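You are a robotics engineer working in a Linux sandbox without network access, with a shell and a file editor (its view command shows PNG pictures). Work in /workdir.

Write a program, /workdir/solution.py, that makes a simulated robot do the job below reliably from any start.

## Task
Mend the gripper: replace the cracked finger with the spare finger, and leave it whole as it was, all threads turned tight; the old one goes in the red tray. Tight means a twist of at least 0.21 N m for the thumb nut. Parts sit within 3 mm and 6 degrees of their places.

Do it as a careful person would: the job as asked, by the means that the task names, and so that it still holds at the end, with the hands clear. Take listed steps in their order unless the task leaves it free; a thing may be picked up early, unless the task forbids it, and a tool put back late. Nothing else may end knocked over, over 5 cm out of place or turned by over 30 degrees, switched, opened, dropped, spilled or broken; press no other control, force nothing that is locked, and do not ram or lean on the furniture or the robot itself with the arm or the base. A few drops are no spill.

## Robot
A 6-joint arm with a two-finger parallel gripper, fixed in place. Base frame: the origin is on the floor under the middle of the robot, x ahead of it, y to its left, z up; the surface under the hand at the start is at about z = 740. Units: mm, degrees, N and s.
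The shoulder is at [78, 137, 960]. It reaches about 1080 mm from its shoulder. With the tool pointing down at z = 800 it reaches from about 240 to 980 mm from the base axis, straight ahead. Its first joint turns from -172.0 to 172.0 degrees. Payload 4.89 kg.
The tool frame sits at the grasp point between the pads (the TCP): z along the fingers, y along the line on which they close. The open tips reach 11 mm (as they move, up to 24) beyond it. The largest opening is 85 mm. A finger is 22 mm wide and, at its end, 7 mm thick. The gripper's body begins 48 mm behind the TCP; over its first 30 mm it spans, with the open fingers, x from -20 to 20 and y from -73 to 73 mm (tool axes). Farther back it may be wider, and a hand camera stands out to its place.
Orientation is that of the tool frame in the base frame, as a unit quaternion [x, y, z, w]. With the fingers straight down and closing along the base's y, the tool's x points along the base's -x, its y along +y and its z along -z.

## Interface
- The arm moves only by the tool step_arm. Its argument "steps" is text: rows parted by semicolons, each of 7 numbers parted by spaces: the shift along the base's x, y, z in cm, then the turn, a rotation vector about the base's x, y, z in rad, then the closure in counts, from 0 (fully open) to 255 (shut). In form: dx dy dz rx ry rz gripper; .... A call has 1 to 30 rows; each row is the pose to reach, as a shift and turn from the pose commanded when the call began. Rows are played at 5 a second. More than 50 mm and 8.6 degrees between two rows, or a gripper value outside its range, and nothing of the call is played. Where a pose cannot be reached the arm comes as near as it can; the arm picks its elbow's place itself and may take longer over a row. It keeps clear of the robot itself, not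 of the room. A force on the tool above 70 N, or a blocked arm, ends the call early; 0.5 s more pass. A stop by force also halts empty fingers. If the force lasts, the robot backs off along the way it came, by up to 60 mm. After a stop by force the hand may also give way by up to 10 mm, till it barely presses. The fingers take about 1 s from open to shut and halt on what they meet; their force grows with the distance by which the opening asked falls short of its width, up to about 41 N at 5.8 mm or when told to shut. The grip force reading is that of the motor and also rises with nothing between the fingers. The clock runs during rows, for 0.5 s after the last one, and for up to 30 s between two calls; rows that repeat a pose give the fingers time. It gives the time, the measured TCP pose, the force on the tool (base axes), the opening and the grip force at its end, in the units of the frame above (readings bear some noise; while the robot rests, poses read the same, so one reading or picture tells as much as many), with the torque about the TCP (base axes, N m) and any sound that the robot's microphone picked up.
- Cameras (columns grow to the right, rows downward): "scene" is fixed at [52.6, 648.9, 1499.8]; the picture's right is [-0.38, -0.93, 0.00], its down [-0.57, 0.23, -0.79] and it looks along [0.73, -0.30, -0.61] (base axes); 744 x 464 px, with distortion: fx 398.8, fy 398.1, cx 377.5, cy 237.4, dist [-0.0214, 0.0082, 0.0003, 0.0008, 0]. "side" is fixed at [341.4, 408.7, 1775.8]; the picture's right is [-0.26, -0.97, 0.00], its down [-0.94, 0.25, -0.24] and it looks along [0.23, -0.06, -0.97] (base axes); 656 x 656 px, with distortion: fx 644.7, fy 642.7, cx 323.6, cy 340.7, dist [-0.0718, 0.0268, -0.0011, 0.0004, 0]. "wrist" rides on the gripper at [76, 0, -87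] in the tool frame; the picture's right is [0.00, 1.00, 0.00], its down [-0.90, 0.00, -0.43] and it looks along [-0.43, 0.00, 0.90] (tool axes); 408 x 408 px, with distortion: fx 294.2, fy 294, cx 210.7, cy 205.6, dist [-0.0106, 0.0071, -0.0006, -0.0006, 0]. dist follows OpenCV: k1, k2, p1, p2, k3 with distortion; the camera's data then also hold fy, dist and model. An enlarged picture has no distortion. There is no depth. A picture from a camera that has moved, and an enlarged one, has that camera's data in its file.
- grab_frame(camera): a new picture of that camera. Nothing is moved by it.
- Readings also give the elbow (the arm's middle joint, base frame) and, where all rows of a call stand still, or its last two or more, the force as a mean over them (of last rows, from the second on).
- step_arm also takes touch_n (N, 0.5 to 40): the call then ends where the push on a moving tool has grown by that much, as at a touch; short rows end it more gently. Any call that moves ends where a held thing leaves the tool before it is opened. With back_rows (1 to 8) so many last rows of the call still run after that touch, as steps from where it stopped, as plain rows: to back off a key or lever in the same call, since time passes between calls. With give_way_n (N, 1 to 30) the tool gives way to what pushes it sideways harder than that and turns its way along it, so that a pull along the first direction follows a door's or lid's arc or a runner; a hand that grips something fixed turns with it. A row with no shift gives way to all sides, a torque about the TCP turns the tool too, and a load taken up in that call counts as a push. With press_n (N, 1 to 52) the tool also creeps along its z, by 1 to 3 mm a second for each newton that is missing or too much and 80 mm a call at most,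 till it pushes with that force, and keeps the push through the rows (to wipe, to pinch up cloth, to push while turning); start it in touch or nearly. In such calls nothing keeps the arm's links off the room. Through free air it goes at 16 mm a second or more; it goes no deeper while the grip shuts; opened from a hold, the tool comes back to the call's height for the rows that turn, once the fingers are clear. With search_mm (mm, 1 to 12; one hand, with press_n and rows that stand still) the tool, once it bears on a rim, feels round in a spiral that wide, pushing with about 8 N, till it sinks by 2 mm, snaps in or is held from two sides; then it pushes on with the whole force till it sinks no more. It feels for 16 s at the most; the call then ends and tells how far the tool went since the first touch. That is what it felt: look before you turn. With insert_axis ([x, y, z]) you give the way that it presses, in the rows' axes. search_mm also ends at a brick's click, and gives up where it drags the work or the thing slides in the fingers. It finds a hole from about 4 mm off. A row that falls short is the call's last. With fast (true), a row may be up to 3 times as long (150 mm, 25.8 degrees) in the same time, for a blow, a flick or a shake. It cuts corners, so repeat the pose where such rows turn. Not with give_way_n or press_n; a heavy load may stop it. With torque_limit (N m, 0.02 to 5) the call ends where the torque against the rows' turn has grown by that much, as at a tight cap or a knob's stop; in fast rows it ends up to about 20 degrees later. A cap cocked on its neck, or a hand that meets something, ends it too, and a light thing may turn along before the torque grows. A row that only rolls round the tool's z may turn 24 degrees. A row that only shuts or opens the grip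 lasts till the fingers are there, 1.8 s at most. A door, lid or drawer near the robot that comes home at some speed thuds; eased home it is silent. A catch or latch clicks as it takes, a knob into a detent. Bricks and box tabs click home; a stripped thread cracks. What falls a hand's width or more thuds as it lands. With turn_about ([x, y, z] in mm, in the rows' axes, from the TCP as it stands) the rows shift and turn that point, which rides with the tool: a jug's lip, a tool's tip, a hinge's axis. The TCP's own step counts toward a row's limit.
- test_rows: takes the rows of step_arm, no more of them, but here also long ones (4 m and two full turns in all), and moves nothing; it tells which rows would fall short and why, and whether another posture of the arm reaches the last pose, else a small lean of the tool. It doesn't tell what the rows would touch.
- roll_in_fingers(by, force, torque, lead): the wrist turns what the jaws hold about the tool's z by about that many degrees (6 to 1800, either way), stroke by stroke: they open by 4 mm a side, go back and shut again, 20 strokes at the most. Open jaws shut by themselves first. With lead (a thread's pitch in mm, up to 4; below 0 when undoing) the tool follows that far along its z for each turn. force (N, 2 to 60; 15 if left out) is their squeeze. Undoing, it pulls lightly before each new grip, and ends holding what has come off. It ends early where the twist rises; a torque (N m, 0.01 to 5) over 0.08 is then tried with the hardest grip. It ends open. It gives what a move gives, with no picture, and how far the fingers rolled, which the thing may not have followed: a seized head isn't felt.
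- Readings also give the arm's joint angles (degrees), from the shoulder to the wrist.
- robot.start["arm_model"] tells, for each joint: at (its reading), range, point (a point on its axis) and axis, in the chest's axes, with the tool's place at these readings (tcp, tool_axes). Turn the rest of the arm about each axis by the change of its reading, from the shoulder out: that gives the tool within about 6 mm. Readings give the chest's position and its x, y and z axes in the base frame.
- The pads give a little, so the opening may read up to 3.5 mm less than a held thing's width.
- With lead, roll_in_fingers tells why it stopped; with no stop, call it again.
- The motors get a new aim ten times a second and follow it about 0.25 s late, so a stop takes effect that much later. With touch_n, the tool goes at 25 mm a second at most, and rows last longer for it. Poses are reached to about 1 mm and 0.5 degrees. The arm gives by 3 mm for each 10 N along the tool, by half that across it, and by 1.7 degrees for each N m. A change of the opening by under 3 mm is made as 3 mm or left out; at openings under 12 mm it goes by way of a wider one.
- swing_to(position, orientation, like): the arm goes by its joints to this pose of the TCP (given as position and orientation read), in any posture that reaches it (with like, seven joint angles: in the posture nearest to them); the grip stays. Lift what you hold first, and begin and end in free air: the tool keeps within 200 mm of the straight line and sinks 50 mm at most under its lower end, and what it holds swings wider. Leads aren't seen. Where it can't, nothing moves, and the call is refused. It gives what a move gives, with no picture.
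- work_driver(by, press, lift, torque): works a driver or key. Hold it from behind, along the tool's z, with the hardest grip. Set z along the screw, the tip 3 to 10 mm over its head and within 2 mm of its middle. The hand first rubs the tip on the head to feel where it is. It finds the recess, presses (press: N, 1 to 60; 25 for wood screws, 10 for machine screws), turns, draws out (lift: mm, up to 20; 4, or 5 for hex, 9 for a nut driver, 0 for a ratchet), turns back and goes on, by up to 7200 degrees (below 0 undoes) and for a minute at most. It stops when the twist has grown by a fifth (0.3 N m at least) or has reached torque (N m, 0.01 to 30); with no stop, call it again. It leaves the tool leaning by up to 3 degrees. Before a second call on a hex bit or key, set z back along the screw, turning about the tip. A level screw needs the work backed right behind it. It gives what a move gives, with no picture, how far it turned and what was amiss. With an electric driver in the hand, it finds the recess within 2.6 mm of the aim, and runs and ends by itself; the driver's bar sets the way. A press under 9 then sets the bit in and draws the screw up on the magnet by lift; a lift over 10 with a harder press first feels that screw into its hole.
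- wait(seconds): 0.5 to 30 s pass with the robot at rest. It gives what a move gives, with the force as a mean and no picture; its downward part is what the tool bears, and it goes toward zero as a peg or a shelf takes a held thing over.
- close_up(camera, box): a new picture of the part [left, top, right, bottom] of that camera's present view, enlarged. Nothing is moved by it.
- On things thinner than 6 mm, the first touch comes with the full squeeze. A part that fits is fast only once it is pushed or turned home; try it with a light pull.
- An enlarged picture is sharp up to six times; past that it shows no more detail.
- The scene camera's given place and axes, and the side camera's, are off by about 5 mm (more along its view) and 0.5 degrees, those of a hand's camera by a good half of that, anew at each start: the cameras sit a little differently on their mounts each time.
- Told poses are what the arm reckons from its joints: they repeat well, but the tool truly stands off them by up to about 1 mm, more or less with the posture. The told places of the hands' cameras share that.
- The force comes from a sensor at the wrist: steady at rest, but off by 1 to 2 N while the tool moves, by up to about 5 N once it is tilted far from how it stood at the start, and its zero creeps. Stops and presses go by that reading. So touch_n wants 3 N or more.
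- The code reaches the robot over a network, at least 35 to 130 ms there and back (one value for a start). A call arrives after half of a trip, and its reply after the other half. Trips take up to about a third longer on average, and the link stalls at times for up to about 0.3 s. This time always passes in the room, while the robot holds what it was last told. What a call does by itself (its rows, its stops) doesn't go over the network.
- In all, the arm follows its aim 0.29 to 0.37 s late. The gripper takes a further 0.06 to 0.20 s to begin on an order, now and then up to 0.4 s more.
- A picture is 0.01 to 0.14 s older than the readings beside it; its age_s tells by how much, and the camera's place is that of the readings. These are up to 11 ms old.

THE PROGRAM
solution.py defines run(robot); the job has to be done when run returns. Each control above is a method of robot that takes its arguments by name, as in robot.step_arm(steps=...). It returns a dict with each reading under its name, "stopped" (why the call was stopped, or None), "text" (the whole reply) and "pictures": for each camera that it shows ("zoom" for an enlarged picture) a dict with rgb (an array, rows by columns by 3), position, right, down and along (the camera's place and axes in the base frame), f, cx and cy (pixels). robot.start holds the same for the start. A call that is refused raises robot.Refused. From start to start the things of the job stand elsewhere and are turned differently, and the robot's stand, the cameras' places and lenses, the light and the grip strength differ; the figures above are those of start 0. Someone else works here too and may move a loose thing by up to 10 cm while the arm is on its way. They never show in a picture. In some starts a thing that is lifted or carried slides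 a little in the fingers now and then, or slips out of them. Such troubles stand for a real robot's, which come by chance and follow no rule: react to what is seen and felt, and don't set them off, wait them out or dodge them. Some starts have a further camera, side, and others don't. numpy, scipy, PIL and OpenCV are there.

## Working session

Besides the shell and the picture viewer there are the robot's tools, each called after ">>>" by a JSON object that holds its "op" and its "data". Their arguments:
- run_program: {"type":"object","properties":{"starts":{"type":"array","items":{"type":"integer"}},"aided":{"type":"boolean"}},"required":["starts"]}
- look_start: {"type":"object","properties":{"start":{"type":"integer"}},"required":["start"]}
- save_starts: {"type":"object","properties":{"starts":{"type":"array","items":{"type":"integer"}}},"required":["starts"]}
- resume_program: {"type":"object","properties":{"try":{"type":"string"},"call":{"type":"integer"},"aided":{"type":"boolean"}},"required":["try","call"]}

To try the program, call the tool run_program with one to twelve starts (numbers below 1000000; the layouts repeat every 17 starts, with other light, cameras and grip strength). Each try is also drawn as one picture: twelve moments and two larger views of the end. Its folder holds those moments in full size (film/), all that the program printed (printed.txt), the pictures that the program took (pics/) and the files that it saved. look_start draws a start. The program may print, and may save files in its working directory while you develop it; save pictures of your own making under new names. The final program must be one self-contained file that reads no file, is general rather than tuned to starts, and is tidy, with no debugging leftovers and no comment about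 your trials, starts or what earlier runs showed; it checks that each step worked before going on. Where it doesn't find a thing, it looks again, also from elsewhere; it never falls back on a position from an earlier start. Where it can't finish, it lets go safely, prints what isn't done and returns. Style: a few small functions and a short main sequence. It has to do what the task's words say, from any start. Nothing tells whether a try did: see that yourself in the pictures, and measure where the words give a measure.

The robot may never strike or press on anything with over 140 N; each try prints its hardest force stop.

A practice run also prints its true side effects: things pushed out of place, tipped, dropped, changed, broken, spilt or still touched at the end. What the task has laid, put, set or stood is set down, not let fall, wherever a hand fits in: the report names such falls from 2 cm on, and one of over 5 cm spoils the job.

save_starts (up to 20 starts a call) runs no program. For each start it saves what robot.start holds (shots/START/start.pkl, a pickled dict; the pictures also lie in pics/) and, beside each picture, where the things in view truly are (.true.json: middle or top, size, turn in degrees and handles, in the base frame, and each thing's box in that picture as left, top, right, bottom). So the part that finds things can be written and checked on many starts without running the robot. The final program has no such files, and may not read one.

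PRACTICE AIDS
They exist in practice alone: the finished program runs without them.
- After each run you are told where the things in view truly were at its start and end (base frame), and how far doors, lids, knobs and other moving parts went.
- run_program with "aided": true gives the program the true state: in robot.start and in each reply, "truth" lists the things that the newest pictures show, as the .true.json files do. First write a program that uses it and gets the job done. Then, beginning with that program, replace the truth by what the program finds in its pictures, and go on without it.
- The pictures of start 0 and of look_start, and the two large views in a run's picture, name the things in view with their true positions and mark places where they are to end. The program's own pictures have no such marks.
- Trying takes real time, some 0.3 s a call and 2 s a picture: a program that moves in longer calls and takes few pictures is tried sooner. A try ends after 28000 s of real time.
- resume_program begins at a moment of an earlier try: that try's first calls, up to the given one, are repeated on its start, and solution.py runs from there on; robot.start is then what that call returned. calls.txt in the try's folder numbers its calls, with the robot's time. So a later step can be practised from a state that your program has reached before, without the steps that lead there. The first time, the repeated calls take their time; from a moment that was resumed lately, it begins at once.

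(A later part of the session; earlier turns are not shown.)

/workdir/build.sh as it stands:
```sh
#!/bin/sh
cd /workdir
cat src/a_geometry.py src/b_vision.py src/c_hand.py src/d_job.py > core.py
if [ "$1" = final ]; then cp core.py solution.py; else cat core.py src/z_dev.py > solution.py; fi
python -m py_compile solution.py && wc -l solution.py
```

>>> {"op": "run_program", "data": {"starts": [14,15,13,12,16,9,2,6], "aided": true}}

```text
start 14: the program ran to its end; ended at 1421 s after 556 calls; force stops 0; side effects: none; picture: runs/032_start14/film.png
truly, at the start (base frame, mm): blue finger middle [640.0, 380.0, 820.0], turned -90.0 degrees; blue finger middle [640.0, 315.0, 820.0], turned -90.0 degrees; blue finger middle [640.0, 250.0, 820.0], turned -90.0 degrees; spare finger middle [696.0, -46.0, 772.0], turned -83.0 degrees; blue finger middle [640.0, 120.0, 820.0], turned -90.0 degrees; keeper plate middle [640.0, 250.0, 809.0], turned -90.0 degrees; thumb nut middle [640.0, 428.0, 815.0], turned -90.0 degrees; thumb nut middle [640.0, 72.0, 815.0], turned -90.0 degrees; cracked finger middle [640.0, 185.0, 820.0], turned -90.0 degrees; red tray top [682.0, 509.0, 744.0], turned -20.0 degrees
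truly, at the end (base frame, mm): blue finger middle [640.0, 380.0, 820.0], turned -90.0 degrees; blue finger middle [640.0, 315.0, 820.0], turned -90.0 degrees; blue finger middle [640.0, 250.0, 820.0], turned -90.0 degrees; spare finger middle [640.0, 185.0, 820.0], turned -90.0 degrees; blue finger middle [640.0, 120.0, 820.0], turned -90.0 degrees; keeper plate middle [641.0, 251.0, 809.0], turned -90.0 degrees; thumb nut middle [640.0, 428.0, 815.0], turned -76.0 degrees; thumb nut middle [640.0, 72.0, 815.0], turned -91.0 degrees; cracked finger middle [683.0, 510.0, 772.0], turned -79.0 degrees; red tray top [682.0, 509.0, 744.0], turned -20.0 degrees; green tray middle [696.0, -46.0, 750.0], turned -83.0 degrees; leaflet middle [928.0, 227.0, 873.0], turned -101.0 degrees
Setback: the keeper plate slipped out of the fingers.
Setback: the keeper plate is not gripped at its middle.
The gripper is mended.
calls 556 sim 1421.1 real 1604

start 15: the program ran to its end; ended at 1361 s after 519 calls; force stops 0; side effects: none; picture: runs/032_start15/film.png
truly, at the start (base frame, mm): blue finger middle [640.0, 430.0, 820.0], turned -90.0 degrees; blue finger middle [640.0, 365.0, 820.0], turned -90.0 degrees; blue finger middle [640.0, 300.0, 820.0], turned -90.0 degrees; spare finger middle [525.0, 65.0, 772.0], turned -88.0 degrees; blue finger middle [640.0, 170.0, 820.0], turned -90.0 degrees; keeper plate middle [640.0, 300.0, 809.0], turned -90.0 degrees; thumb nut middle [640.0, 478.0, 815.0], turned -90.0 degrees; thumb nut middle [640.0, 122.0, 815.0], turned -90.0 degrees; cracked finger middle [640.0, 235.0, 820.0], turned -90.0 degrees
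truly, at the end (base frame, mm): blue finger middle [640.0, 430.0, 820.0], turned -90.0 degrees; blue finger middle [640.0, 365.0, 820.0], turned -90.0 degrees; blue finger middle [640.0, 300.0, 820.0], turned -90.0 degrees; spare finger middle [640.0, 235.0, 820.0], turned -90.0 degrees; blue finger middle [640.0, 170.0, 820.0], turned -90.0 degrees; keeper plate middle [639.0, 300.0, 809.0], turned -90.0 degrees; thumb nut middle [640.0, 478.0, 815.0], turned -90.0 degrees; thumb nut middle [640.0, 122.0, 815.0], turned -91.0 degrees; cracked finger middle [693.0, 496.0, 772.0], turned -179.0 degrees; red tray top [674.0, 495.0, 744.0], turned 31.0 degrees; green tray middle [525.0, 65.0, 750.0], turned -88.0 degrees; leaflet middle [931.0, 297.0, 873.0], turned -87.0 degrees; red tray middle [674.0, 495.0, 750.0], turned 31.0 degrees
Setback: the keeper plate is not gripped at its middle.
The gripper is mended.
calls 519 sim 1361.2 real 1597

start 13: the program ran to its end; ended at 1351 s after 507 calls; force stops 0; side effects: none; picture: runs/032_start13/film.png
truly, at the start (base frame, mm): blue finger middle [380.0, -640.0, 820.0], turned 180.0 degrees; blue finger middle [315.0, -640.0, 820.0], turned 180.0 degrees; blue finger middle [250.0, -640.0, 820.0], turned 180.0 degrees; spare finger middle [48.0, -515.0, 772.0], turned -149.0 degrees; blue finger middle [120.0, -640.0, 820.0], turned 180.0 degrees; keeper plate middle [250.0, -640.0, 809.0], turned 180.0 degrees; thumb nut middle [428.0, -640.0, 815.0], turned -180.0 degrees; thumb nut middle [72.0, -640.0, 815.0], turned -180.0 degrees; cracked finger middle [185.0, -640.0, 820.0], turned 180.0 degrees; red tray top [464.0, -625.0, 744.0], turned 144.0 degrees
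truly, at the end (base frame, mm): blue finger middle [380.0, -640.0, 820.0], turned 180.0 degrees; blue finger middle [315.0, -640.0, 820.0], turned 180.0 degrees; blue finger middle [250.0, -640.0, 820.0], turned 180.0 degrees; spare finger middle [185.0, -640.0, 820.0], turned -180.0 degrees; blue finger middle [120.0, -640.0, 820.0], turned 180.0 degrees; keeper plate middle [251.0, -640.0, 809.0], turned -180.0 degrees; thumb nut middle [428.0, -640.0, 815.0], turned 176.0 degrees; thumb nut middle [72.0, -640.0, 815.0], turned 167.0 degrees; cracked finger middle [483.0, -639.0, 772.0], turned -6.0 degrees; red tray top [464.0, -625.0, 744.0], turned 144.0 degrees; green tray middle [48.0, -515.0, 750.0], turned -149.0 degrees; leaflet middle [225.0, -916.0, 873.0], turned -170.0 degrees
Setback: the keeper plate is not gripped at its middle.
The gripper is mended.
calls 507 sim 1350.5 real 1530

start 12: the program ran to its end; ended at 1383 s after 550 calls; force stops 0; side effects: none; picture: runs/032_start12/film.png
truly, at the start (base frame, mm): blue finger middle [740.0, 480.0, 820.0], turned -90.0 degrees; blue finger middle [740.0, 415.0, 820.0], turned -90.0 degrees; blue finger middle [740.0, 350.0, 820.0], turned -90.0 degrees; spare finger middle [675.0, 125.0, 772.0], turned -52.0 degrees; blue finger middle [740.0, 220.0, 820.0], turned -90.0 degrees; keeper plate middle [740.0, 350.0, 809.0], turned -90.0 degrees; thumb nut middle [740.0, 528.0, 815.0], turned -90.0 degrees; thumb nut middle [740.0, 172.0, 815.0], turned -90.0 degrees; cracked finger middle [740.0, 285.0, 820.0], turned -90.0 degrees; red tray top [663.0, 571.0, 744.0], turned 88.0 degrees; green tray middle [675.0, 125.0, 750.0], turned -52.0 degrees
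truly, at the end (base frame, mm): blue finger middle [740.0, 480.0, 820.0], turned -90.0 degrees; blue finger middle [740.0, 415.0, 820.0], turned -90.0 degrees; blue finger middle [740.0, 350.0, 820.0], turned -90.0 degrees; spare finger middle [740.0, 285.0, 820.0], turned -90.0 degrees; blue finger middle [740.0, 220.0, 820.0], turned -90.0 degrees; keeper plate middle [741.0, 350.0, 809.0], turned -90.0 degrees; thumb nut middle [740.0, 528.0, 815.0], turned -83.0 degrees; thumb nut middle [740.0, 172.0, 815.0], turned -91.0 degrees; cracked finger middle [663.0, 571.0, 772.0], turned -92.0 degrees; red tray top [663.0, 571.0, 744.0], turned 88.0 degrees; green tray middle [675.0, 125.0, 750.0], turned -52.0 degrees; leaflet middle [998.0, 336.0, 873.0], turned -89.0 degrees
Setback: the keeper plate does not go into its place.
Setback: the right thumb nut could not be gripped.
The gripper is mended.
calls 550 sim 1383.0 real 1571

start 16: the program ran to its end; ended at 1392 s after 528 calls; force stops 0; side effects: none; picture: runs/032_start16/film.png
truly, at the start (base frame, mm): blue finger middle [640.0, 430.0, 820.0], turned -90.0 degrees; blue finger middle [640.0, 365.0, 820.0], turned -90.0 degrees; blue finger middle [640.0, 300.0, 820.0], turned -90.0 degrees; spare finger middle [542.0, 35.0, 772.0], turned -116.0 degrees; blue finger middle [640.0, 170.0, 820.0], turned -90.0 degrees; keeper plate middle [640.0, 300.0, 809.0], turned -90.0 degrees; thumb nut middle [640.0, 478.0, 815.0], turned -90.0 degrees; thumb nut middle [640.0, 122.0, 815.0], turned -90.0 degrees; cracked finger middle [640.0, 235.0, 820.0], turned -90.0 degrees; red tray top [714.0, 520.0, 744.0], turned -96.0 degrees; green tray middle [542.0, 35.0, 750.0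], turned -116.0 degrees
truly, at the end (base frame, mm): blue finger middle [640.0, 430.0, 820.0], turned -90.0 degrees; blue finger middle [640.0, 365.0, 820.0], turned -90.0 degrees; blue finger middle [640.0, 300.0, 820.0], turned -90.0 degrees; spare finger middle [640.0, 235.0, 820.0], turned -90.0 degrees; blue finger middle [640.0, 170.0, 820.0], turned -90.0 degrees; keeper plate middle [640.0, 301.0, 809.0], turned -90.0 degrees; thumb nut middle [640.0, 478.0, 815.0], turned -102.0 degrees; thumb nut middle [640.0, 122.0, 815.0], turned -100.0 degrees; cracked finger middle [699.0, 522.0, 772.0], turned -96.0 degrees; red tray top [714.0, 520.0, 744.0], turned -96.0 degrees; green tray middle [542.0, 35.0, 750.0], turned -116.0 degrees; leaflet middle [915.0, 269.0, 873.0], turned -85.0 degrees
Setback: the keeper plate does not go into its place.
Setback: the left thumb nut could not be gripped.
The gripper is mended.
calls 528 sim 1392.0 real 1560

start 9: the program ran to its end; ended at 1305 s after 501 calls; force stops 0; side effects: none; picture: runs/032_start9/film.png
truly, at the start (base frame, mm): blue finger middle [740.0, 480.0, 820.0], turned -90.0 degrees; blue finger middle [740.0, 415.0, 820.0], turned -90.0 degrees; blue finger middle [740.0, 350.0, 820.0], turned -90.0 degrees; spare finger middle [632.0, 45.0, 772.0], turned -84.0 degrees; blue finger middle [740.0, 220.0, 820.0], turned -90.0 degrees; keeper plate middle [740.0, 350.0, 809.0], turned -90.0 degrees; thumb nut middle [740.0, 528.0, 815.0], turned -90.0 degrees; thumb nut middle [740.0, 172.0, 815.0], turned -90.0 degrees; cracked finger middle [740.0, 285.0, 820.0], turned -90.0 degrees; red tray top [752.0, 564.0, 744.0], turned 124.0 degrees; green tray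 middle [632.0, 45.0, 750.0], turned -84.0 degrees
truly, at the end (base frame, mm): blue finger middle [740.0, 480.0, 820.0], turned -90.0 degrees; blue finger middle [740.0, 415.0, 820.0], turned -90.0 degrees; blue finger middle [740.0, 350.0, 820.0], turned -90.0 degrees; spare finger middle [740.0, 285.0, 820.0], turned -90.0 degrees; blue finger middle [740.0, 220.0, 820.0], turned -90.0 degrees; keeper plate middle [741.0, 351.0, 809.0], turned -90.0 degrees; thumb nut middle [740.0, 528.0, 815.0], turned -88.0 degrees; thumb nut middle [740.0, 172.0, 815.0], turned -87.0 degrees; cracked finger middle [751.0, 581.0, 772.0], turned 94.0 degrees; red tray top [752.0, 564.0, 744.0], turned 124.0 degrees; green tray middle [632.0, 45.0, 750.0], turned -84.0 degrees; leaflet middle [1020.0, 329.0, 873.0], turned -90.0 degrees
Setback: the keeper plate is not gripped at its middle.
The gripper is mended.
calls 501 sim 1305.0 real 1504

start 2: the program ran to its end; ended at 1329 s after 507 calls; force stops 0; side effects: none; picture: runs/032_start2/film.png
truly, at the start (base frame, mm): blue finger middle [640.0, 430.0, 820.0], turned -90.0 degrees; blue finger middle [640.0, 365.0, 820.0], turned -90.0 degrees; blue finger middle [640.0, 300.0, 820.0], turned -90.0 degrees; spare finger middle [538.0, 41.0, 772.0], turned -111.0 degrees; blue finger middle [640.0, 170.0, 820.0], turned -90.0 degrees; keeper plate middle [640.0, 300.0, 809.0], turned -90.0 degrees; thumb nut middle [640.0, 478.0, 815.0], turned -90.0 degrees; thumb nut middle [640.0, 122.0, 815.0], turned -90.0 degrees; cracked finger middle [640.0, 235.0, 820.0], turned -90.0 degrees; red tray top [672.0, 547.0, 744.0], turned -106.0 degrees; green tray middle [538.0, 41.0, 750.0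], turned -111.0 degrees
truly, at the end (base frame, mm): blue finger middle [640.0, 430.0, 820.0], turned -90.0 degrees; blue finger middle [640.0, 365.0, 820.0], turned -90.0 degrees; blue finger middle [640.0, 300.0, 820.0], turned -90.0 degrees; spare finger middle [640.0, 235.0, 820.0], turned -90.0 degrees; blue finger middle [640.0, 170.0, 820.0], turned -90.0 degrees; keeper plate middle [640.0, 301.0, 809.0], turned -90.0 degrees; thumb nut middle [640.0, 478.0, 815.0], turned -99.0 degrees; thumb nut middle [640.0, 122.0, 815.0], turned -91.0 degrees; cracked finger middle [672.0, 547.0, 772.0], turned -75.0 degrees; red tray top [672.0, 547.0, 744.0], turned -106.0 degrees; green tray middle [538.0, 41.0, 750.0], turned -111.0 degrees; leaflet middle [908.0, 313.0, 873.0], turned -80.0 degrees
Setback: the keeper plate is not gripped at its middle.
The gripper is mended.
calls 507 sim 1329.1 real 1574

start 6: the program ran to its end; ended at 1440 s after 545 calls; force stops 0; side effects: none; picture: runs/032_start6/film.png
truly, at the start (base frame, mm): blue finger middle [640.0, 530.0, 820.0], turned -90.0 degrees; blue finger middle [640.0, 465.0, 820.0], turned -90.0 degrees; blue finger middle [640.0, 400.0, 820.0], turned -90.0 degrees; spare finger middle [539.0, 232.0, 772.0], turned -111.0 degrees; blue finger middle [640.0, 270.0, 820.0], turned -90.0 degrees; keeper plate middle [640.0, 400.0, 809.0], turned -90.0 degrees; thumb nut middle [640.0, 578.0, 815.0], turned -90.0 degrees; thumb nut middle [640.0, 222.0, 815.0], turned -90.0 degrees; cracked finger middle [640.0, 335.0, 820.0], turned -90.0 degrees; red tray top [663.0, 656.0, 744.0], turned 75.0 degrees
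truly, at the end (base frame, mm): blue finger middle [640.0, 530.0, 820.0], turned -90.0 degrees; blue finger middle [640.0, 465.0, 820.0], turned -90.0 degrees; blue finger middle [640.0, 400.0, 820.0], turned -90.0 degrees; spare finger middle [640.0, 335.0, 820.0], turned -90.0 degrees; blue finger middle [640.0, 270.0, 820.0], turned -90.0 degrees; keeper plate middle [639.0, 400.0, 809.0], turned -90.0 degrees; thumb nut middle [640.0, 578.0, 815.0], turned -79.0 degrees; thumb nut middle [640.0, 222.0, 815.0], turned 11.0 degrees; cracked finger middle [664.0, 657.0, 772.0], turned -75.0 degrees; red tray top [663.0, 656.0, 744.0], turned 75.0 degrees; green tray middle [539.0, 232.0, 750.0], turned -111.0 degrees; leaflet middle [879.0, 425.0, 873.0], turned -94.0 degrees
Setback: the keeper plate is not gripped at its middle.
Setback: the right thumb nut could not be gripped.
The gripper is mended.
calls 545 sim 1439.6 real 1604
```

```bash
cd /workdir && cat x_drop2.py && cat x_drop.py && python chk.py 32 && cat chk.py
```

```text
# ---- development only: repeated staged drops near the rail
_move = Hand.move; _ARMED = []; _RNG = []; _SEED = 3
def _drop_move(s, *stops, **k):
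    if _sys._getframe(1).f_code.co_name == 'carry' and _ARMED:
        _ARMED.clear(); rng = _RNG[0]
        near = [i for i, p in enumerate(stops) if _ZONE[0] < p[1, 3] < _ZONE[1]]
        n = rng.choice(near)
        _log('## DROP', s.part.name, _p(stops[n] @ s.held))
        opening = s.opening
        _move(s, *stops[:n + 1], s.reading['gripper_width'] + 8, *stops[n + 1:n + 3], **k)
        _move(s, opening)
        return False
    return _move(s, *stops, **k)
Hand.move = _drop_move
_ZONE = (-75, -5)
_PLAN = [CRACKED] * 3 + [SPARE] * 2
def _run(robot):
    hand = Hand(robot); get_ready(hand); done = 0
    _RNG.append(np.random.default_rng([_SEED, int(abs(hand.origin[:2, 3]).sum() * 1000)]))
    globals()['print'] = lambda *a: _log('!!', *a)
    try:
        for nut in NUTS: insist(hand, take_off, nut)
        if _PLAN[0] is not PLATE: insist(hand, take_off, PLATE)
        for k, part in enumerate(_PLAN):
            if part is SPARE and _PLAN[k - 1] is CRACKED:
                insist(hand, discard, CRACKED); insist(hand, put_on, SPARE)
            elif k: insist(hand, refit if part is PLATE else put_on, part)
            _ARMED.append(1); insist(hand, take_off, part); done += 1
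    except Trouble as t: _print('stopped:', t)
    _print('recovered', done, 'of', len(_PLAN))

# ---- development only: stage a drop in the first carry of each step
_move = Hand.move; _dropped = set(); _RNG = []; _SEED = 2; _WHICH = None
def _stack():
    f = _sys._getframe(1); names = []
    while f: names.append(f.f_code.co_name); f = f.f_back
    return names
def _drop_move(s, *stops, **k):
    names = _stack()
    if names[1] == 'carry':
        if not _RNG: _RNG.append(np.random.default_rng([_SEED, int(abs(s.origin[:2, 3]).sum() * 1000)]))
        step = [n for n in names if n in ('take_off', 'discard', 'put_on', 'screw_on')]
        key = (step and step[0], s.part)
        if step and key not in _dropped and 'turn_up' not in names and (_WHICH is None or s.part in _WHICH):
            _dropped.add(key); rng = _RNG[0]
            near = [i for i, p in enumerate(stops) if abs(p[1, 3]) < 45 and abs(p[0, 3]) < 215]
            n = rng.choice(near) if near and rng.random() < 0.5 else rng.integers(len(stops))
            _log('## DROP', s.part.name, _p(stops[n] @ s.held))
            opening = s.opening
            _move(s, *stops[:n + 1], s.reading['gripper_width'] + 8, *stops[n + 1:n + 3], **k)
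            _move(s, opening)
            return False
    return _move(s, *stops, **k)
Hand.move = _drop_move
def screw_on(hand, nut): pass
032_start12 ['19 strokes 0.37', '19 strokes 0.50'] nut z ['65.71', '65.73'] Fmax (7.7, 'unscrew') []
032_start13 ['19 strokes 0.43', '19 strokes 0.45'] nut z ['66.01', '66.07'] Fmax (8.1, 'unscrew') []
032_start14 ['19 strokes 0.38', '19 strokes 0.38'] nut z ['65.62', '65.54'] Fmax (7.4, 'unscrew') []
032_start15 ['19 strokes 0.43', '19 strokes 0.48'] nut z ['66.10', '65.82'] Fmax (8.4, 'unscrew') []
032_start16 ['19 strokes 0.43', '19 strokes 0.39'] nut z ['66.01', '65.90'] Fmax (8.1, 'unscrew') []
032_start2 ['19 strokes 0.39', '19 strokes 0.39'] nut z ['66.11', '65.64'] Fmax (8.8, 'unscrew') []
032_start6 ['19 strokes 0.40', '19 strokes 0.42'] nut z ['66.00', '65.73'] Fmax (8.1, 'unscrew') []
032_start9 ['19 strokes 0.37', '19 strokes 0.44'] nut z ['65.83', '65.45'] Fmax (8.7, 'unscrew') []
import re,glob,sys
for d in sorted(glob.glob('runs/%03d_start*'%int(sys.argv[1]))):
    L=open(d+'/log.txt').read().split('\n'); out=[]; n=0
    for i,l in enumerate(L):
        if l.startswith('>> run_down'): n=0
        if 'torque_limit' in l: n+=1
        if l.startswith('<< tighten True'):
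            m=re.search(r'M\[([^]]*)\]',L[i-1])[1].split(',')[2]; j=i
            while not L[j].startswith('>> tighten'): j-=1
            z=re.search(r'M\[([^]]*)\]',L[j+1])[1].split(',')[2]
            out.append('%d strokes %.2f'%(n,float(m)-float(z)))
    F=max((max(abs(float(x)) for x in re.search(r' F\[([^]]*)\]',l)[1].split(',')),l.split()[2].split('/')[-2]) for l in L if ' F[' in l)
    snd=sorted({s for l in L for s in re.findall(r'(?:thud|click|crack\b|cracks)',l.split('] g')[-1] if ' F[' in l else '')})
    seat=[re.search(r'\[(.*?) \|',L[i-1])[1].split()[2] for i,l in enumerate(L) if l.startswith('<< is_seated') and 'nut' in L[i-1]]
    print(d[5:],out,'nut z',seat,'Fmax',F,snd)
```

```bash
cd /workdir && mkdir -p old/v32 && cp src/*.py old/v32/ && ./build.sh && sed 's/_SEED = 2/_SEED = 5/' x_drop.py >> solution.py && python -m py_compile solution.py
```

```text
1261 solution.py
```

>>> {"op": "run_program", "data": {"starts": [3,5,8,10,11,0,13,15], "aided": true}}

```text
start 3: the program ran to its end; ended at 461 s after 135 calls; force stops 0; side effects: none; picture: runs/033_start3/film.png
truly, at the start (base frame, mm): blue finger middle [640.0, 580.0, 820.0], turned -90.0 degrees; blue finger middle [640.0, 515.0, 820.0], turned -90.0 degrees; blue finger middle [640.0, 450.0, 820.0], turned -90.0 degrees; spare finger middle [569.0, 235.0, 772.0], turned -98.0 degrees; blue finger middle [640.0, 320.0, 820.0], turned -90.0 degrees; keeper plate middle [640.0, 450.0, 809.0], turned -90.0 degrees; thumb nut middle [640.0, 628.0, 815.0], turned -90.0 degrees; thumb nut middle [640.0, 272.0, 815.0], turned -90.0 degrees; cracked finger middle [640.0, 385.0, 820.0], turned -90.0 degrees; red tray top [610.0, 722.0, 744.0], turned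 87.0 degrees; green tray middle [569.0, 235.0, 750.0], turned -98.0 degrees
truly, at the end (base frame, mm): blue finger middle [640.0, 580.0, 820.0], turned -90.0 degrees; blue finger middle [640.0, 515.0, 820.0], turned -90.0 degrees; blue finger middle [640.0, 450.0, 820.0], turned -90.0 degrees; spare finger middle [569.0, 235.0, 772.0], turned -98.0 degrees; blue finger middle [640.0, 320.0, 820.0], turned -90.0 degrees; keeper plate middle [640.0, 450.0, 809.0], turned -90.0 degrees; thumb nut middle [640.0, 628.0, 822.0], turned -13.0 degrees; thumb nut middle [640.0, 272.0, 815.0], turned -90.0 degrees; cracked finger middle [640.0, 385.0, 820.0], turned -90.0 degrees; red tray top [610.0, 722.0, 744.0], turned 87.0 degrees; red tray middle [610.0, 722.0, 750.0], turned 87.0 degrees; leaflet middle [857.0, 457.0, 873.0], turned -96.0 degrees
Setback: the left thumb nut did not get to its place.
Stopped: the left thumb nut does not come off. Not done: take off the left thumb nut, take off the right thumb nut, take off the keeper plate, discard the cracked finger, put on the spare finger, refit the keeper plate, screw on the left thumb nut, screw on the right thumb nut.
calls 135 sim 460.6 real 483

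start 5: the program ran to its end; ended at 1025 s after 369 calls; force stops 0; side effects: none; picture: runs/033_start5/film.png
truly, at the start (base frame, mm): blue finger middle [740.0, 530.0, 820.0], turned -90.0 degrees; blue finger middle [740.0, 465.0, 820.0], turned -90.0 degrees; blue finger middle [740.0, 400.0, 820.0], turned -90.0 degrees; spare finger middle [666.0, 113.0, 772.0], turned -85.0 degrees; blue finger middle [740.0, 270.0, 820.0], turned -90.0 degrees; keeper plate middle [740.0, 400.0, 809.0], turned -90.0 degrees; thumb nut middle [740.0, 578.0, 815.0], turned -90.0 degrees; thumb nut middle [740.0, 222.0, 815.0], turned -90.0 degrees; cracked finger middle [740.0, 335.0, 820.0], turned -90.0 degrees; red tray top [765.0, 635.0, 744.0], turned 156.0 degrees; green tray middle [666.0, 113.0, 750.0], turned -85.0 degrees
truly, at the end (base frame, mm): blue finger middle [740.0, 530.0, 820.0], turned -90.0 degrees; blue finger middle [740.0, 465.0, 820.0], turned -90.0 degrees; blue finger middle [740.0, 400.0, 820.0], turned -90.0 degrees; spare finger middle [670.0, 116.0, 772.0], turned -85.0 degrees; blue finger middle [740.0, 270.0, 820.0], turned -90.0 degrees; keeper plate middle [740.0, 400.0, 809.0], turned -90.0 degrees; thumb nut middle [573.0, 510.0, 749.0], turned 98.0 degrees; thumb nut middle [707.0, 190.0, 754.0], turned 5.0 degrees; cracked finger middle [740.0, 335.0, 820.0], turned -90.0 degrees; red tray top [765.0, 635.0, 744.0], turned 156.0 degrees; green tray middle [671.0, 113.0, 750.0], turned -85.0 degrees; leaflet middle [1004.0, 413.0, 873.0], turned -81.0 degrees
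Setback: the left thumb nut did not get to its place.
Setback: the left thumb nut could not be gripped.
Setback: the right thumb nut did not get to its place.
Setback: the right thumb nut could not be gripped.
Setback: the right thumb nut could not be gripped.
Setback: the right thumb nut could not be gripped.
Setback: the right thumb nut could not be gripped.
Setback: the right thumb nut could not be gripped.
Setback: the right thumb nut could not be gripped.
Stopped: it went wrong too often. Not done: take off the right thumb nut, take off the keeper plate, discard the cracked finger, put on the spare finger, refit the keeper plate, screw on the left thumb nut, screw on the right thumb nut.
calls 369 sim 1024.8 real 1049

start 8: the program ran to its end; ended at 1603 s after 628 calls; force stops 0; side effects: none; picture: runs/033_start8/film.png
truly, at the start (base frame, mm): blue finger middle [792.0, -466.0, 820.0], turned -135.0 degrees; blue finger middle [746.0, -512.0, 820.0], turned -135.0 degrees; blue finger middle [700.0, -558.0, 820.0], turned -135.0 degrees; spare finger middle [529.0, -766.0, 772.0], turned -109.0 degrees; blue finger middle [608.0, -650.0, 820.0], turned -135.0 degrees; keeper plate middle [700.0, -558.0, 809.0], turned -135.0 degrees; thumb nut middle [826.0, -432.0, 815.0], turned -135.0 degrees; thumb nut middle [574.0, -684.0, 815.0], turned -135.0 degrees; cracked finger middle [654.0, -604.0, 820.0], turned -135.0 degrees; red tray top [847.0, -406.0, 744.0], turned 63.0 degrees
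truly, at the end (base frame, mm): blue finger middle [792.0, -466.0, 820.0], turned -135.0 degrees; blue finger middle [746.0, -512.0, 820.0], turned -135.0 degrees; blue finger middle [700.0, -558.0, 820.0], turned -135.0 degrees; spare finger middle [654.0, -604.0, 820.0], turned -135.0 degrees; blue finger middle [608.0, -650.0, 820.0], turned -135.0 degrees; keeper plate middle [701.0, -559.0, 809.0], turned -135.0 degrees; thumb nut middle [658.0, -361.0, 749.0], turned 23.0 degrees; thumb nut middle [504.0, -517.0, 749.0], turned 22.0 degrees; cracked finger middle [861.0, -385.0, 772.0], turned -117.0 degrees; red tray top [850.0, -407.0, 744.0], turned 62.0 degrees; leaflet middle [871.0, -719.0, 873.0], turned -141.0 degrees; red tray middle [850.0, -407.0, 750.0], turned 62.0 degrees; green tray middle [529.0, -766.0, 750.0], turned -109.0 degrees
Setback: the left thumb nut did not get to its place.
Setback: the left thumb nut could not be gripped.
Setback: the right thumb nut did not get to its place.
Setback: the keeper plate did not get to its place.
Setback: the cracked finger did not get to its place.
Setback: the cracked finger did not get to its place.
Setback: the spare finger did not get to its place.
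Setback: the keeper plate did not get to its place.
The gripper is mended.
calls 628 sim 1603.2 real 1650

start 10: the program ran to its end; ended at 1964 s after 696 calls; force stops 0; side effects: none; picture: runs/033_start10/film.png
truly, at the start (base frame, mm): blue finger middle [690.0, 430.0, 820.0], turned -90.0 degrees; blue finger middle [690.0, 365.0, 820.0], turned -90.0 degrees; blue finger middle [690.0, 300.0, 820.0], turned -90.0 degrees; spare finger middle [665.0, 7.0, 772.0], turned -126.0 degrees; blue finger middle [690.0, 170.0, 820.0], turned -90.0 degrees; keeper plate middle [690.0, 300.0, 809.0], turned -90.0 degrees; thumb nut middle [690.0, 478.0, 815.0], turned -90.0 degrees; thumb nut middle [690.0, 122.0, 815.0], turned -90.0 degrees; cracked finger middle [690.0, 235.0, 820.0], turned -90.0 degrees; red tray top [678.0, 525.0, 744.0], turned 37.0 degrees; green tray middle [665.0, 7.0, 750.0], turned -126.0 degrees; leaflet middle [898.0, 239.0, 873.0], turned -84.0 degrees
truly, at the end (base frame, mm): blue finger middle [690.0, 430.0, 820.0], turned -90.0 degrees; blue finger middle [690.0, 365.0, 820.0], turned -90.0 degrees; blue finger middle [690.0, 300.0, 820.0], turned -90.0 degrees; spare finger middle [690.0, 235.0, 820.0], turned 90.0 degrees; blue finger middle [690.0, 170.0, 820.0], turned -90.0 degrees; keeper plate middle [691.0, 300.0, 809.0], turned -90.0 degrees; thumb nut middle [523.0, 409.0, 749.0], turned 104.0 degrees; thumb nut middle [523.0, 122.0, 749.0], turned 156.0 degrees; cracked finger middle [679.0, 535.0, 772.0], turned -83.0 degrees; red tray top [677.0, 524.0, 744.0], turned 37.0 degrees; leaflet middle [898.0, 239.0, 873.0], turned -84.0 degrees; red tray middle [677.0, 524.0, 750.0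], turned 37.0 degrees; green tray middle [654.0, 15.0, 750.0], turned -125.0 degrees
Setback: the left thumb nut did not get to its place.
Setback: the right thumb nut did not get to its place.
Setback: the keeper plate did not get to its place.
Setback: the cracked finger did not get to its place.
Setback: the spare finger did not get to its place.
Setback: the spare finger did not get to its place.
Setback: the keeper plate did not get to its place.
The gripper is mended.
calls 696 sim 1964.2 real 2011

start 11: the program ran to its end; ended at 615 s after 227 calls; force stops 0; side effects: none; picture: runs/033_start11/film.png
truly, at the start (base frame, mm): blue finger middle [640.0, 380.0, 820.0], turned -90.0 degrees; blue finger middle [640.0, 315.0, 820.0], turned -90.0 degrees; blue finger middle [640.0, 250.0, 820.0], turned -90.0 degrees; spare finger middle [770.0, -58.0, 772.0], turned -61.0 degrees; blue finger middle [640.0, 120.0, 820.0], turned -90.0 degrees; keeper plate middle [640.0, 250.0, 809.0], turned -90.0 degrees; thumb nut middle [640.0, 428.0, 815.0], turned -90.0 degrees; thumb nut middle [640.0, 72.0, 815.0], turned -90.0 degrees; cracked finger middle [640.0, 185.0, 820.0], turned -90.0 degrees; red tray top [602.0, 467.0, 744.0], turned 67.0 degrees; leaflet middle [858.0, 322.0, 873.0], turned -91.0 degrees; green tray middle [770.0, -58.0, 750.0], turned -61.0 degrees; red tray middle [602.0, 467.0, 750.0], turned 67.0 degrees
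truly, at the end (base frame, mm): blue finger middle [640.0, 380.0, 820.0], turned -90.0 degrees; blue finger middle [640.0, 315.0, 820.0], turned -90.0 degrees; blue finger middle [640.0, 250.0, 820.0], turned -90.0 degrees; spare finger middle [770.0, -58.0, 772.0], turned -61.0 degrees; blue finger middle [640.0, 120.0, 820.0], turned -90.0 degrees; keeper plate middle [640.0, 250.0, 809.0], turned -90.0 degrees; thumb nut middle [513.0, 259.0, 754.0], turned -88.0 degrees; thumb nut middle [640.0, 72.0, 815.0], turned -90.0 degrees; cracked finger middle [640.0, 185.0, 820.0], turned -90.0 degrees; red tray top [592.0, 471.0, 744.0], turned 67.0 degrees; green tray middle [770.0, -58.0, 750.0], turned -61.0 degrees
Setback: the left thumb nut did not get to its place.
Setback: the left thumb nut did not get to its place.
Setback: the left thumb nut did not get to its place.
Stopped: the left thumb nut was not found. Not done: take off the left thumb nut, take off the right thumb nut, take off the keeper plate, discard the cracked finger, put on the spare finger, refit the keeper plate, screw on the left thumb nut, screw on the right thumb nut.
calls 227 sim 615.0 real 645

start 0: the program ran to its end; ended at 1975 s after 738 calls; force stops 0; side effects: none; picture: runs/033_start0/film.png
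truly, at the start (base frame, mm): blue finger middle [640.0, 480.0, 820.0], turned -90.0 degrees; blue finger middle [640.0, 415.0, 820.0], turned -90.0 degrees; blue finger middle [640.0, 350.0, 820.0], turned -90.0 degrees; spare finger middle [589.0, 42.0, 772.0], turned -125.0 degrees; blue finger middle [640.0, 220.0, 820.0], turned -90.0 degrees; keeper plate middle [640.0, 350.0, 809.0], turned -90.0 degrees; thumb nut middle [640.0, 528.0, 815.0], turned -90.0 degrees; thumb nut middle [640.0, 172.0, 815.0], turned -90.0 degrees; cracked finger middle [640.0, 285.0, 820.0], turned -90.0 degrees; red tray top [636.0, 627.0, 744.0], turned -152.0 degrees; green tray middle [589.0, 42.0, 750.0], turned -125.0 degrees
truly, at the end (base frame, mm): blue finger middle [640.0, 480.0, 820.0], turned -90.0 degrees; blue finger middle [640.0, 415.0, 820.0], turned 90.0 degrees; blue finger middle [640.0, 350.0, 820.0], turned -90.0 degrees; spare finger middle [640.0, 285.0, 820.0], turned -90.0 degrees; blue finger middle [640.0, 220.0, 820.0], turned -90.0 degrees; keeper plate middle [639.0, 350.0, 809.0], turned -90.0 degrees; thumb nut middle [474.0, 461.0, 749.0], turned -23.0 degrees; thumb nut middle [476.0, 240.0, 749.0], turned -22.0 degrees; cracked finger middle [635.0, 625.0, 772.0], turned -92.0 degrees; red tray top [636.0, 627.0, 744.0], turned -152.0 degrees; leaflet middle [831.0, 328.0, 873.0], turned -90.0 degrees; red tray middle [636.0, 627.0, 750.0], turned -152.0 degrees; green tray middle [589.0, 42.0, 750.0], turned -125.0 degrees
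Setback: the left thumb nut did not get to its place.
Setback: the right thumb nut did not get to its place.
Setback: the keeper plate did not get to its place.
Setback: the keeper plate did not get to its place.
Setback: the keeper plate did not get to its place.
Setback: the cracked finger did not get to its place.
Setback: the spare finger did not get to its place.
Setback: the finger no. 2 did not get to its place.
Setback: the keeper plate did not get to its place.
The gripper is mended.
calls 738 sim 1974.7 real 1984

start 13: the program ran to its end; ended at 739 s after 262 calls; force stops 0; side effects: none; picture: runs/033_start13/film.png
truly, at the start (base frame, mm): blue finger middle [380.0, -640.0, 820.0], turned 180.0 degrees; blue finger middle [315.0, -640.0, 820.0], turned 180.0 degrees; blue finger middle [250.0, -640.0, 820.0], turned 180.0 degrees; spare finger middle [48.0, -515.0, 772.0], turned -149.0 degrees; blue finger middle [120.0, -640.0, 820.0], turned 180.0 degrees; keeper plate middle [250.0, -640.0, 809.0], turned 180.0 degrees; thumb nut middle [428.0, -640.0, 815.0], turned -180.0 degrees; thumb nut middle [72.0, -640.0, 815.0], turned -180.0 degrees; cracked finger middle [185.0, -640.0, 820.0], turned 180.0 degrees; red tray top [464.0, -625.0, 744.0], turned 144.0 degrees
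truly, at the end (base frame, mm): blue finger middle [380.0, -640.0, 820.0], turned 180.0 degrees; blue finger middle [315.0, -640.0, 820.0], turned 180.0 degrees; blue finger middle [250.0, -640.0, 820.0], turned 180.0 degrees; spare finger middle [48.0, -515.0, 772.0], turned -149.0 degrees; blue finger middle [120.0, -640.0, 820.0], turned 180.0 degrees; keeper plate middle [250.0, -640.0, 809.0], turned -180.0 degrees; thumb nut middle [359.0, -474.0, 749.0], turned -113.0 degrees; thumb nut middle [100.0, -638.0, 749.0], turned 178.0 degrees; cracked finger middle [185.0, -640.0, 820.0], turned 180.0 degrees; red tray top [464.0, -625.0, 744.0], turned 144.0 degrees; red tray middle [464.0, -625.0, 750.0], turned 144.0 degrees
Setback: the left thumb nut did not get to its place.
Setback: the right thumb nut did not get to its place.
Stopped: the right thumb nut was not found. Not done: take off the right thumb nut, take off the keeper plate, discard the cracked finger, put on the spare finger, refit the keeper plate, screw on the left thumb nut, screw on the right thumb nut.
calls 262 sim 739.3 real 752

start 15: the program ran to its end; ended at 1531 s after 570 calls; force stops 0; side effects: none; picture: runs/033_start15/film.png
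truly, at the start (base frame, mm): blue finger middle [640.0, 430.0, 820.0], turned -90.0 degrees; blue finger middle [640.0, 365.0, 820.0], turned -90.0 degrees; blue finger middle [640.0, 300.0, 820.0], turned -90.0 degrees; spare finger middle [525.0, 65.0, 772.0], turned -88.0 degrees; blue finger middle [640.0, 170.0, 820.0], turned -90.0 degrees; keeper plate middle [640.0, 300.0, 809.0], turned -90.0 degrees; thumb nut middle [640.0, 478.0, 815.0], turned -90.0 degrees; thumb nut middle [640.0, 122.0, 815.0], turned -90.0 degrees; cracked finger middle [640.0, 235.0, 820.0], turned -90.0 degrees
truly, at the end (base frame, mm): blue finger middle [640.0, 430.0, 820.0], turned -90.0 degrees; blue finger middle [640.0, 365.0, 820.0], turned -90.0 degrees; blue finger middle [640.0, 300.0, 820.0], turned -90.0 degrees; spare finger middle [640.0, 235.0, 820.0], turned -90.0 degrees; blue finger middle [640.0, 170.0, 820.0], turned -90.0 degrees; keeper plate middle [640.0, 300.0, 809.0], turned 90.0 degrees; thumb nut middle [475.0, 410.0, 749.0], turned -41.0 degrees; thumb nut middle [475.0, 189.0, 749.0], turned -62.0 degrees; cracked finger middle [693.0, 496.0, 772.0], turned 2.0 degrees; red tray top [674.0, 495.0, 744.0], turned 31.0 degrees; red tray middle [674.0, 495.0, 750.0], turned 31.0 degrees; leaflet middle [931.0, 297.0, 873.0], turned -87.0 degrees; green tray middle [525.0, 65.0, 750.0], turned -88.0 degrees
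Setback: the left thumb nut did not get to its place.
Setback: the right thumb nut did not get to its place.
Setback: the keeper plate did not get to its place.
Setback: the cracked finger did not get to its place.
Setback: the spare finger did not get to its place.
Setback: the keeper plate did not get to its place.
The gripper is mended.
calls 570 sim 1530.8 real 1548
```

```bash
cd /workdir; sed -n '/## DROP/,$p' runs/033_start3/log.txt | cut -c1-210 | head -50; echo; sed -n '/>> take_off/,/## DROP/p' runs/033_start3/log.txt | tail -12 | cut -c1-210
```

```text
## DROP left thumb nut [-178.00 0.00 109.05 | yaw -124.00 zx -0.00 zy 0.00]
71 t217 set_down/carry/move r5  [-177.56 -28.41 132.70 | yaw -124.30 zx 0.19 zy -0.18] F[0.4, 0.1, 0.3] M[0.0, 0.07, 0.03] w36.1 g0  
72 t218 set_down/carry/move r1  [-177.56 -28.31 132.80 | yaw -124.30 zx 0.19 zy -0.18] F[0.6, -0.1, 0.0] M[0.02, 0.09, 0.04] w18.6 g0  
!! Setback: the left thumb nut did not get to its place.
>> find_parking [] real 255
73 t220 find_parking/survey/move r1  [-177.56 -28.31 132.70 | yaw -124.30 zx 0.19 zy -0.18] F[0.2, -0.1, 0.2] M[0.02, 0.04, 0.04] w84.0 g0  
74 t225 look_round/travel/move r22  [-102.98 -152.72 226.40 | yaw 86.21 zx 0.11 zy -0.12] F[0.0, 0.1, -0.3] M[-0.01, 0.02, 0.01] w84.0 g0  
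75 t229 look_round/travel/move r15  [-60.28 -199.92 269.70 | yaw -0.17 zx -0.08 zy -0.08] F[0.3, 0.2, 0.0] M[-0.04, 0.06, 0.03] w84.0 g0  
76 grab_frame survey/look_round/look
77 t233 look_round/travel/move r16  [-0.19 -260.13 270.00 | yaw 89.88 zx -0.11 zy 0.00] F[0.3, 0.1, -0.1] M[-0.01, 0.06, 0.03] w84.0 g0  
78 grab_frame survey/look_round/look
79 t237 look_round/travel/move r18  [60.02 -199.84 270.20 | yaw 179.51 zx 0.00 zy 0.16] F[-0.5, 0.0, 0.1] M[-0.02, -0.04, 0.03] w84.0 g0  
80 grab_frame survey/look_round/look
<< find_parking None
    ['[0.00 -260.00 0.00 | yaw 180.00 zx 0.00 zy 0.00]', '[0.00 -150.00 0.00 | yaw 180.00 zx 0.00 zy 0.00]', '[-110.00 -166.00 0.00 | yaw 180.00 zx 0.00 zy 0.00]', '[110.00 -166.00 0.00 | yaw 180.00 zx 0.00 zy 
>> take_off ['left thumb nut'] real 271
>> search ['left thumb nut', ''] real 271
81 t239 search/survey/move r1  [60.02 -199.84 270.20 | yaw 179.51 zx 0.00 zy 0.16] F[-0.6, 0.7, -0.1] M[-0.12, -0.06, 0.04] w84.0 g0  
82 t244 look_round/travel/move r21  [-186.47 -92.41 269.00 | yaw 31.07 zx -0.24 zy 0.27] F[0.2, -0.1, -0.3] M[-0.01, 0.03, 0.03] w84.0 g0  
83 t246 look_round/travel/move r9  [-237.56 -28.30 270.20 | yaw -0.14 zx 3.64 zy -3.49] F[-0.3, -0.2, 0.1] M[0.0, -0.03, 0.02] w84.0 g0  
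84 grab_frame survey/look_round/look
85 t250 look_round/travel/move r16  [-177.87 -88.51 270.00 | yaw 89.76 zx -0.11 zy 0.11] F[0.3, 0.0, -0.2] M[-0.02, 0.04, 0.02] w84.0 g0  
86 grab_frame survey/look_round/look
87 t254 look_round/travel/move r16  [-117.26 -28.52 269.70 | yaw 179.83 zx -0.00 zy -0.16] F[0.2, 0.3, -0.1] M[-0.06, 0.05, 0.02] w84.0 g0  
88 grab_frame survey/look_round/look
89 t260 look_round/travel/move r20  [-167.56 -3.71 170.60 | yaw 31.07 zx -0.11 zy -0.20] F[0.7, 0.7, -0.2] M[-0.12, 0.1, 0.05] w84.0 g0  
90 t262 look_round/travel/move r7  [-177.76 0.99 149.70 | yaw -0.17 zx -0.00 zy -0.00] F[0.0, 0.1, 0.2] M[-0.03, 0.01, 0.04] w84.0 g0  
91 close_up look_round/close_look/look
92 t264 look_round/travel/move r9  [-177.86 0.89 149.80 | yaw 89.76 zx 0.11 zy -0.00] F[0.0, -0.2, 0.2] M[0.0, 0.0, 0.03] w84.0 g0  
93 close_up look_round/close_look/look
94 t267 look_round/travel/move r9  [-177.96 0.89 149.80 | yaw 179.67 zx 0.00 zy 0.16] F[0.2, 0.1, 0.0] M[-0.04, 0.03, 0.04] w84.0 g0  
95 close_up look_round/close_look/look
    fit left thumb nut [-178.16 -0.03 73.24 | yaw 17.92 zx 0.03 zy -0.02] tilt 0 agree [0.97 0.93 0.97] (4.1s) truth centre [-177.96    0.29   82.  ] yaw 82 tilt 0 z [73. 91.]
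<< search [-178.16 -0.03 73.24 | yaw 17.92 zx 0.03 zy -0.02]
    trays ['[-272.61 -29.77 0.00 | yaw 176.42 zx 0.00 zy 0.00]', '[214.16 -68.88 0.00 | yaw 171.87 zx 0.00 zy 0.00]']
>> grasp ['left thumb nut', '[-178.00 0.00 73.24 | yaw 180.00 zx 0.00 zy 0.00]', '[-178.00 0.00 100.24 | yaw -0.00 zx 0.00 zy 0.00]', ''] real 306
96 t275 unscrew/grasp/move r1  [-177.96 0.89 149.80 | yaw 179.67 zx 0.00 zy 0.16] F[-0.3, 0.3, 0.0] M[-0.06, -0.04, 0.04] w41.4 g0  
97 t277 grasp/travel/move r5  [-177.76 0.09 149.90 | yaw 179.67 zx 0.08 zy 0.24] F[0.0, 0.2, 0.4] M[-0.05, 0.0, 0.04] w41.4 g0  
98 t278 grasp/align/move r2  [-177.66 -0.01 150.00 | yaw -179.84 zx 0.16 zy -0.32] F[0.3, 0.3, 0.1] M[-0.06, 0.05, 0.03] w41.4 g0  
99 t279 grasp/align/move r2  [-178.66 0.09 149.80 | yaw -179.84 zx -0.49 zy 0.16] F[-0.4, 0.5, 0.0] M[-0.1, -0.04, 0.03] w41.4 g0  
100 t282 unscrew/grasp/move r9 {'touch_n': 8} [-178.86 -0.01 100.50 | yaw -179.84 zx -0.49 zy 0.16] F[0.1, 0.1, 0.5] M[-0.03, 0.03, 0.05] w41.4 g0  
101 t283 unscrew/grasp/move r2  [-178.86 0.09 100.70 | yaw -179.84 zx -0.41 zy 0.08] F[0.8, 0.3, 0.6] M[-0.04, 0.0, 0.05] w29.6 g42  
<< grasp [0.00 -0.00 27.00 | yaw 0.00 zx -0.00 zy -0.00]
102 t288 fetch/unscrew/move r13  [-177.96 0.19 99.90 | yaw -123.94 zx -0.21 zy -0.30] F[1.3, -0.4, -5.0] M[-0.04, 0.06, 0.02] w27.7 g37  
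103 t293 fetch/unscrew/move r15  [-178.16 -0.01 99.90 | yaw -124.09 zx -0.29 zy -0.15] F[0.7, -0.2, -8.3] M[-0.02, 0.04, 0.06] w28.1 g35  
104 t299 fetch/unscrew/move r15  [-178.36 -0.31 99.80 | yaw -123.98 zx -0.43 zy -0.23] F[-0.5, 0.1, -6.8] M[-0.06, 0.04, 0.04] w28.1 g35  
105 t304 fetch/unscrew/move r15  [-178.66 -0.71 99.90 | yaw -124.08 zx -0.43 zy -0.23] F[-0.5, 0.1, -6.8] M[0.02, 0.03, 0.03] w27.7 g35  
106 t310 fetch/unscrew/move r15  [-178.16 -0.51 102.10 | yaw -123.83 zx -0.43 zy -0.23] F[-0.2, 0.2, -0.5] M[-0.04, -0.01, 0.03] w27.7 g35  
107 t316 fetch/unscrew/move r15  [-178.36 -0.01 99.10 | yaw -123.98 zx -0.29 zy -0.15] F[-0.3, -0.2, -5.0] M[-0.04, -0.01, 0.03] w28.1 g44  
108 t321 fetch/unscrew/move r15  [-178.56 -0.31 99.20 | yaw -124.09 zx -0.18 zy -0.19] F[0.9, 0.1, -4.0] M[-0.03, 0.03, 0.0] w27.7 g35  

126 t419 fetch/unscrew/move r15  [-178.66 -0.51 99.00 | yaw -123.98 zx -0.07 zy -0.22] F[-0.4, 1.0, -4.6] M[-0.02, 0.01, 0.04] w28.1 g35  
127 t424 fetch/unscrew/move r15  [-178.46 -0.01 99.00 | yaw -124.08 zx -0.43 zy -0.23] F[0.9, 0.2, -3.4] M[-0.02, -0.01, 0.01] w27.7 g34  
128 t429 fetch/unscrew/move r15  [-178.46 -0.01 99.10 | yaw -123.98 zx -0.43 zy -0.23] F[0.1, 0.1, -4.1] M[-0.03, -0.14, 0.03] w27.7 g35  
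129 t434 fetch/unscrew/move r15  [-178.36 0.09 99.00 | yaw -123.98 zx -0.32 zy -0.26] F[1.6, 0.0, -5.5] M[0.02, 0.01, 0.05] w28.1 g36  
130 t440 fetch/unscrew/move r15  [-178.26 0.19 99.00 | yaw -123.98 zx -0.25 zy -0.04] F[1.3, 0.6, -4.5] M[-0.01, -0.07, 0.02] w27.7 g35  
131 t445 fetch/unscrew/move r15  [-178.46 -0.21 99.00 | yaw -123.83 zx -0.18 zy -0.19] F[0.5, 0.1, -6.6] M[-0.02, -0.05, 0.03] w28.1 g36  
132 t451 fetch/unscrew/move r15  [-178.26 0.19 99.00 | yaw -123.83 zx -0.32 zy -0.26] F[1.7, 0.9, -4.0] M[0.01, -0.04, 0.0] w27.7 g40  
133 t456 fetch/unscrew/move r15  [-178.66 -0.51 99.20 | yaw -123.98 zx 0.01 zy -0.36] F[1.4, 2.9, -2.1] M[0.0, -0.05, 0.02] w28.1 g36  
134 t459 unscrew/release/move r5  [-178.76 -0.41 149.00 | yaw -123.94 zx -0.10 zy -0.33] F[0.0, -0.1, 0.4] M[-0.01, 0.0, 0.03] w44.1 g0  
!! Stopped: the left thumb nut does not come off. Not done: take off the left thumb nut, take off the right thumb nut, take off the keeper plate, discard the cracked finger, put on the spare finger, refit the k
135 t461 run/run/move r3  [-178.86 -0.41 249.90 | yaw -123.94 zx 0.01 zy -0.36] F[0.2, 0.3, 0.0] M[-0.07, 0.04, 0.03] w44.1 g0  
!! calls 135 sim 460.6 real 483
```

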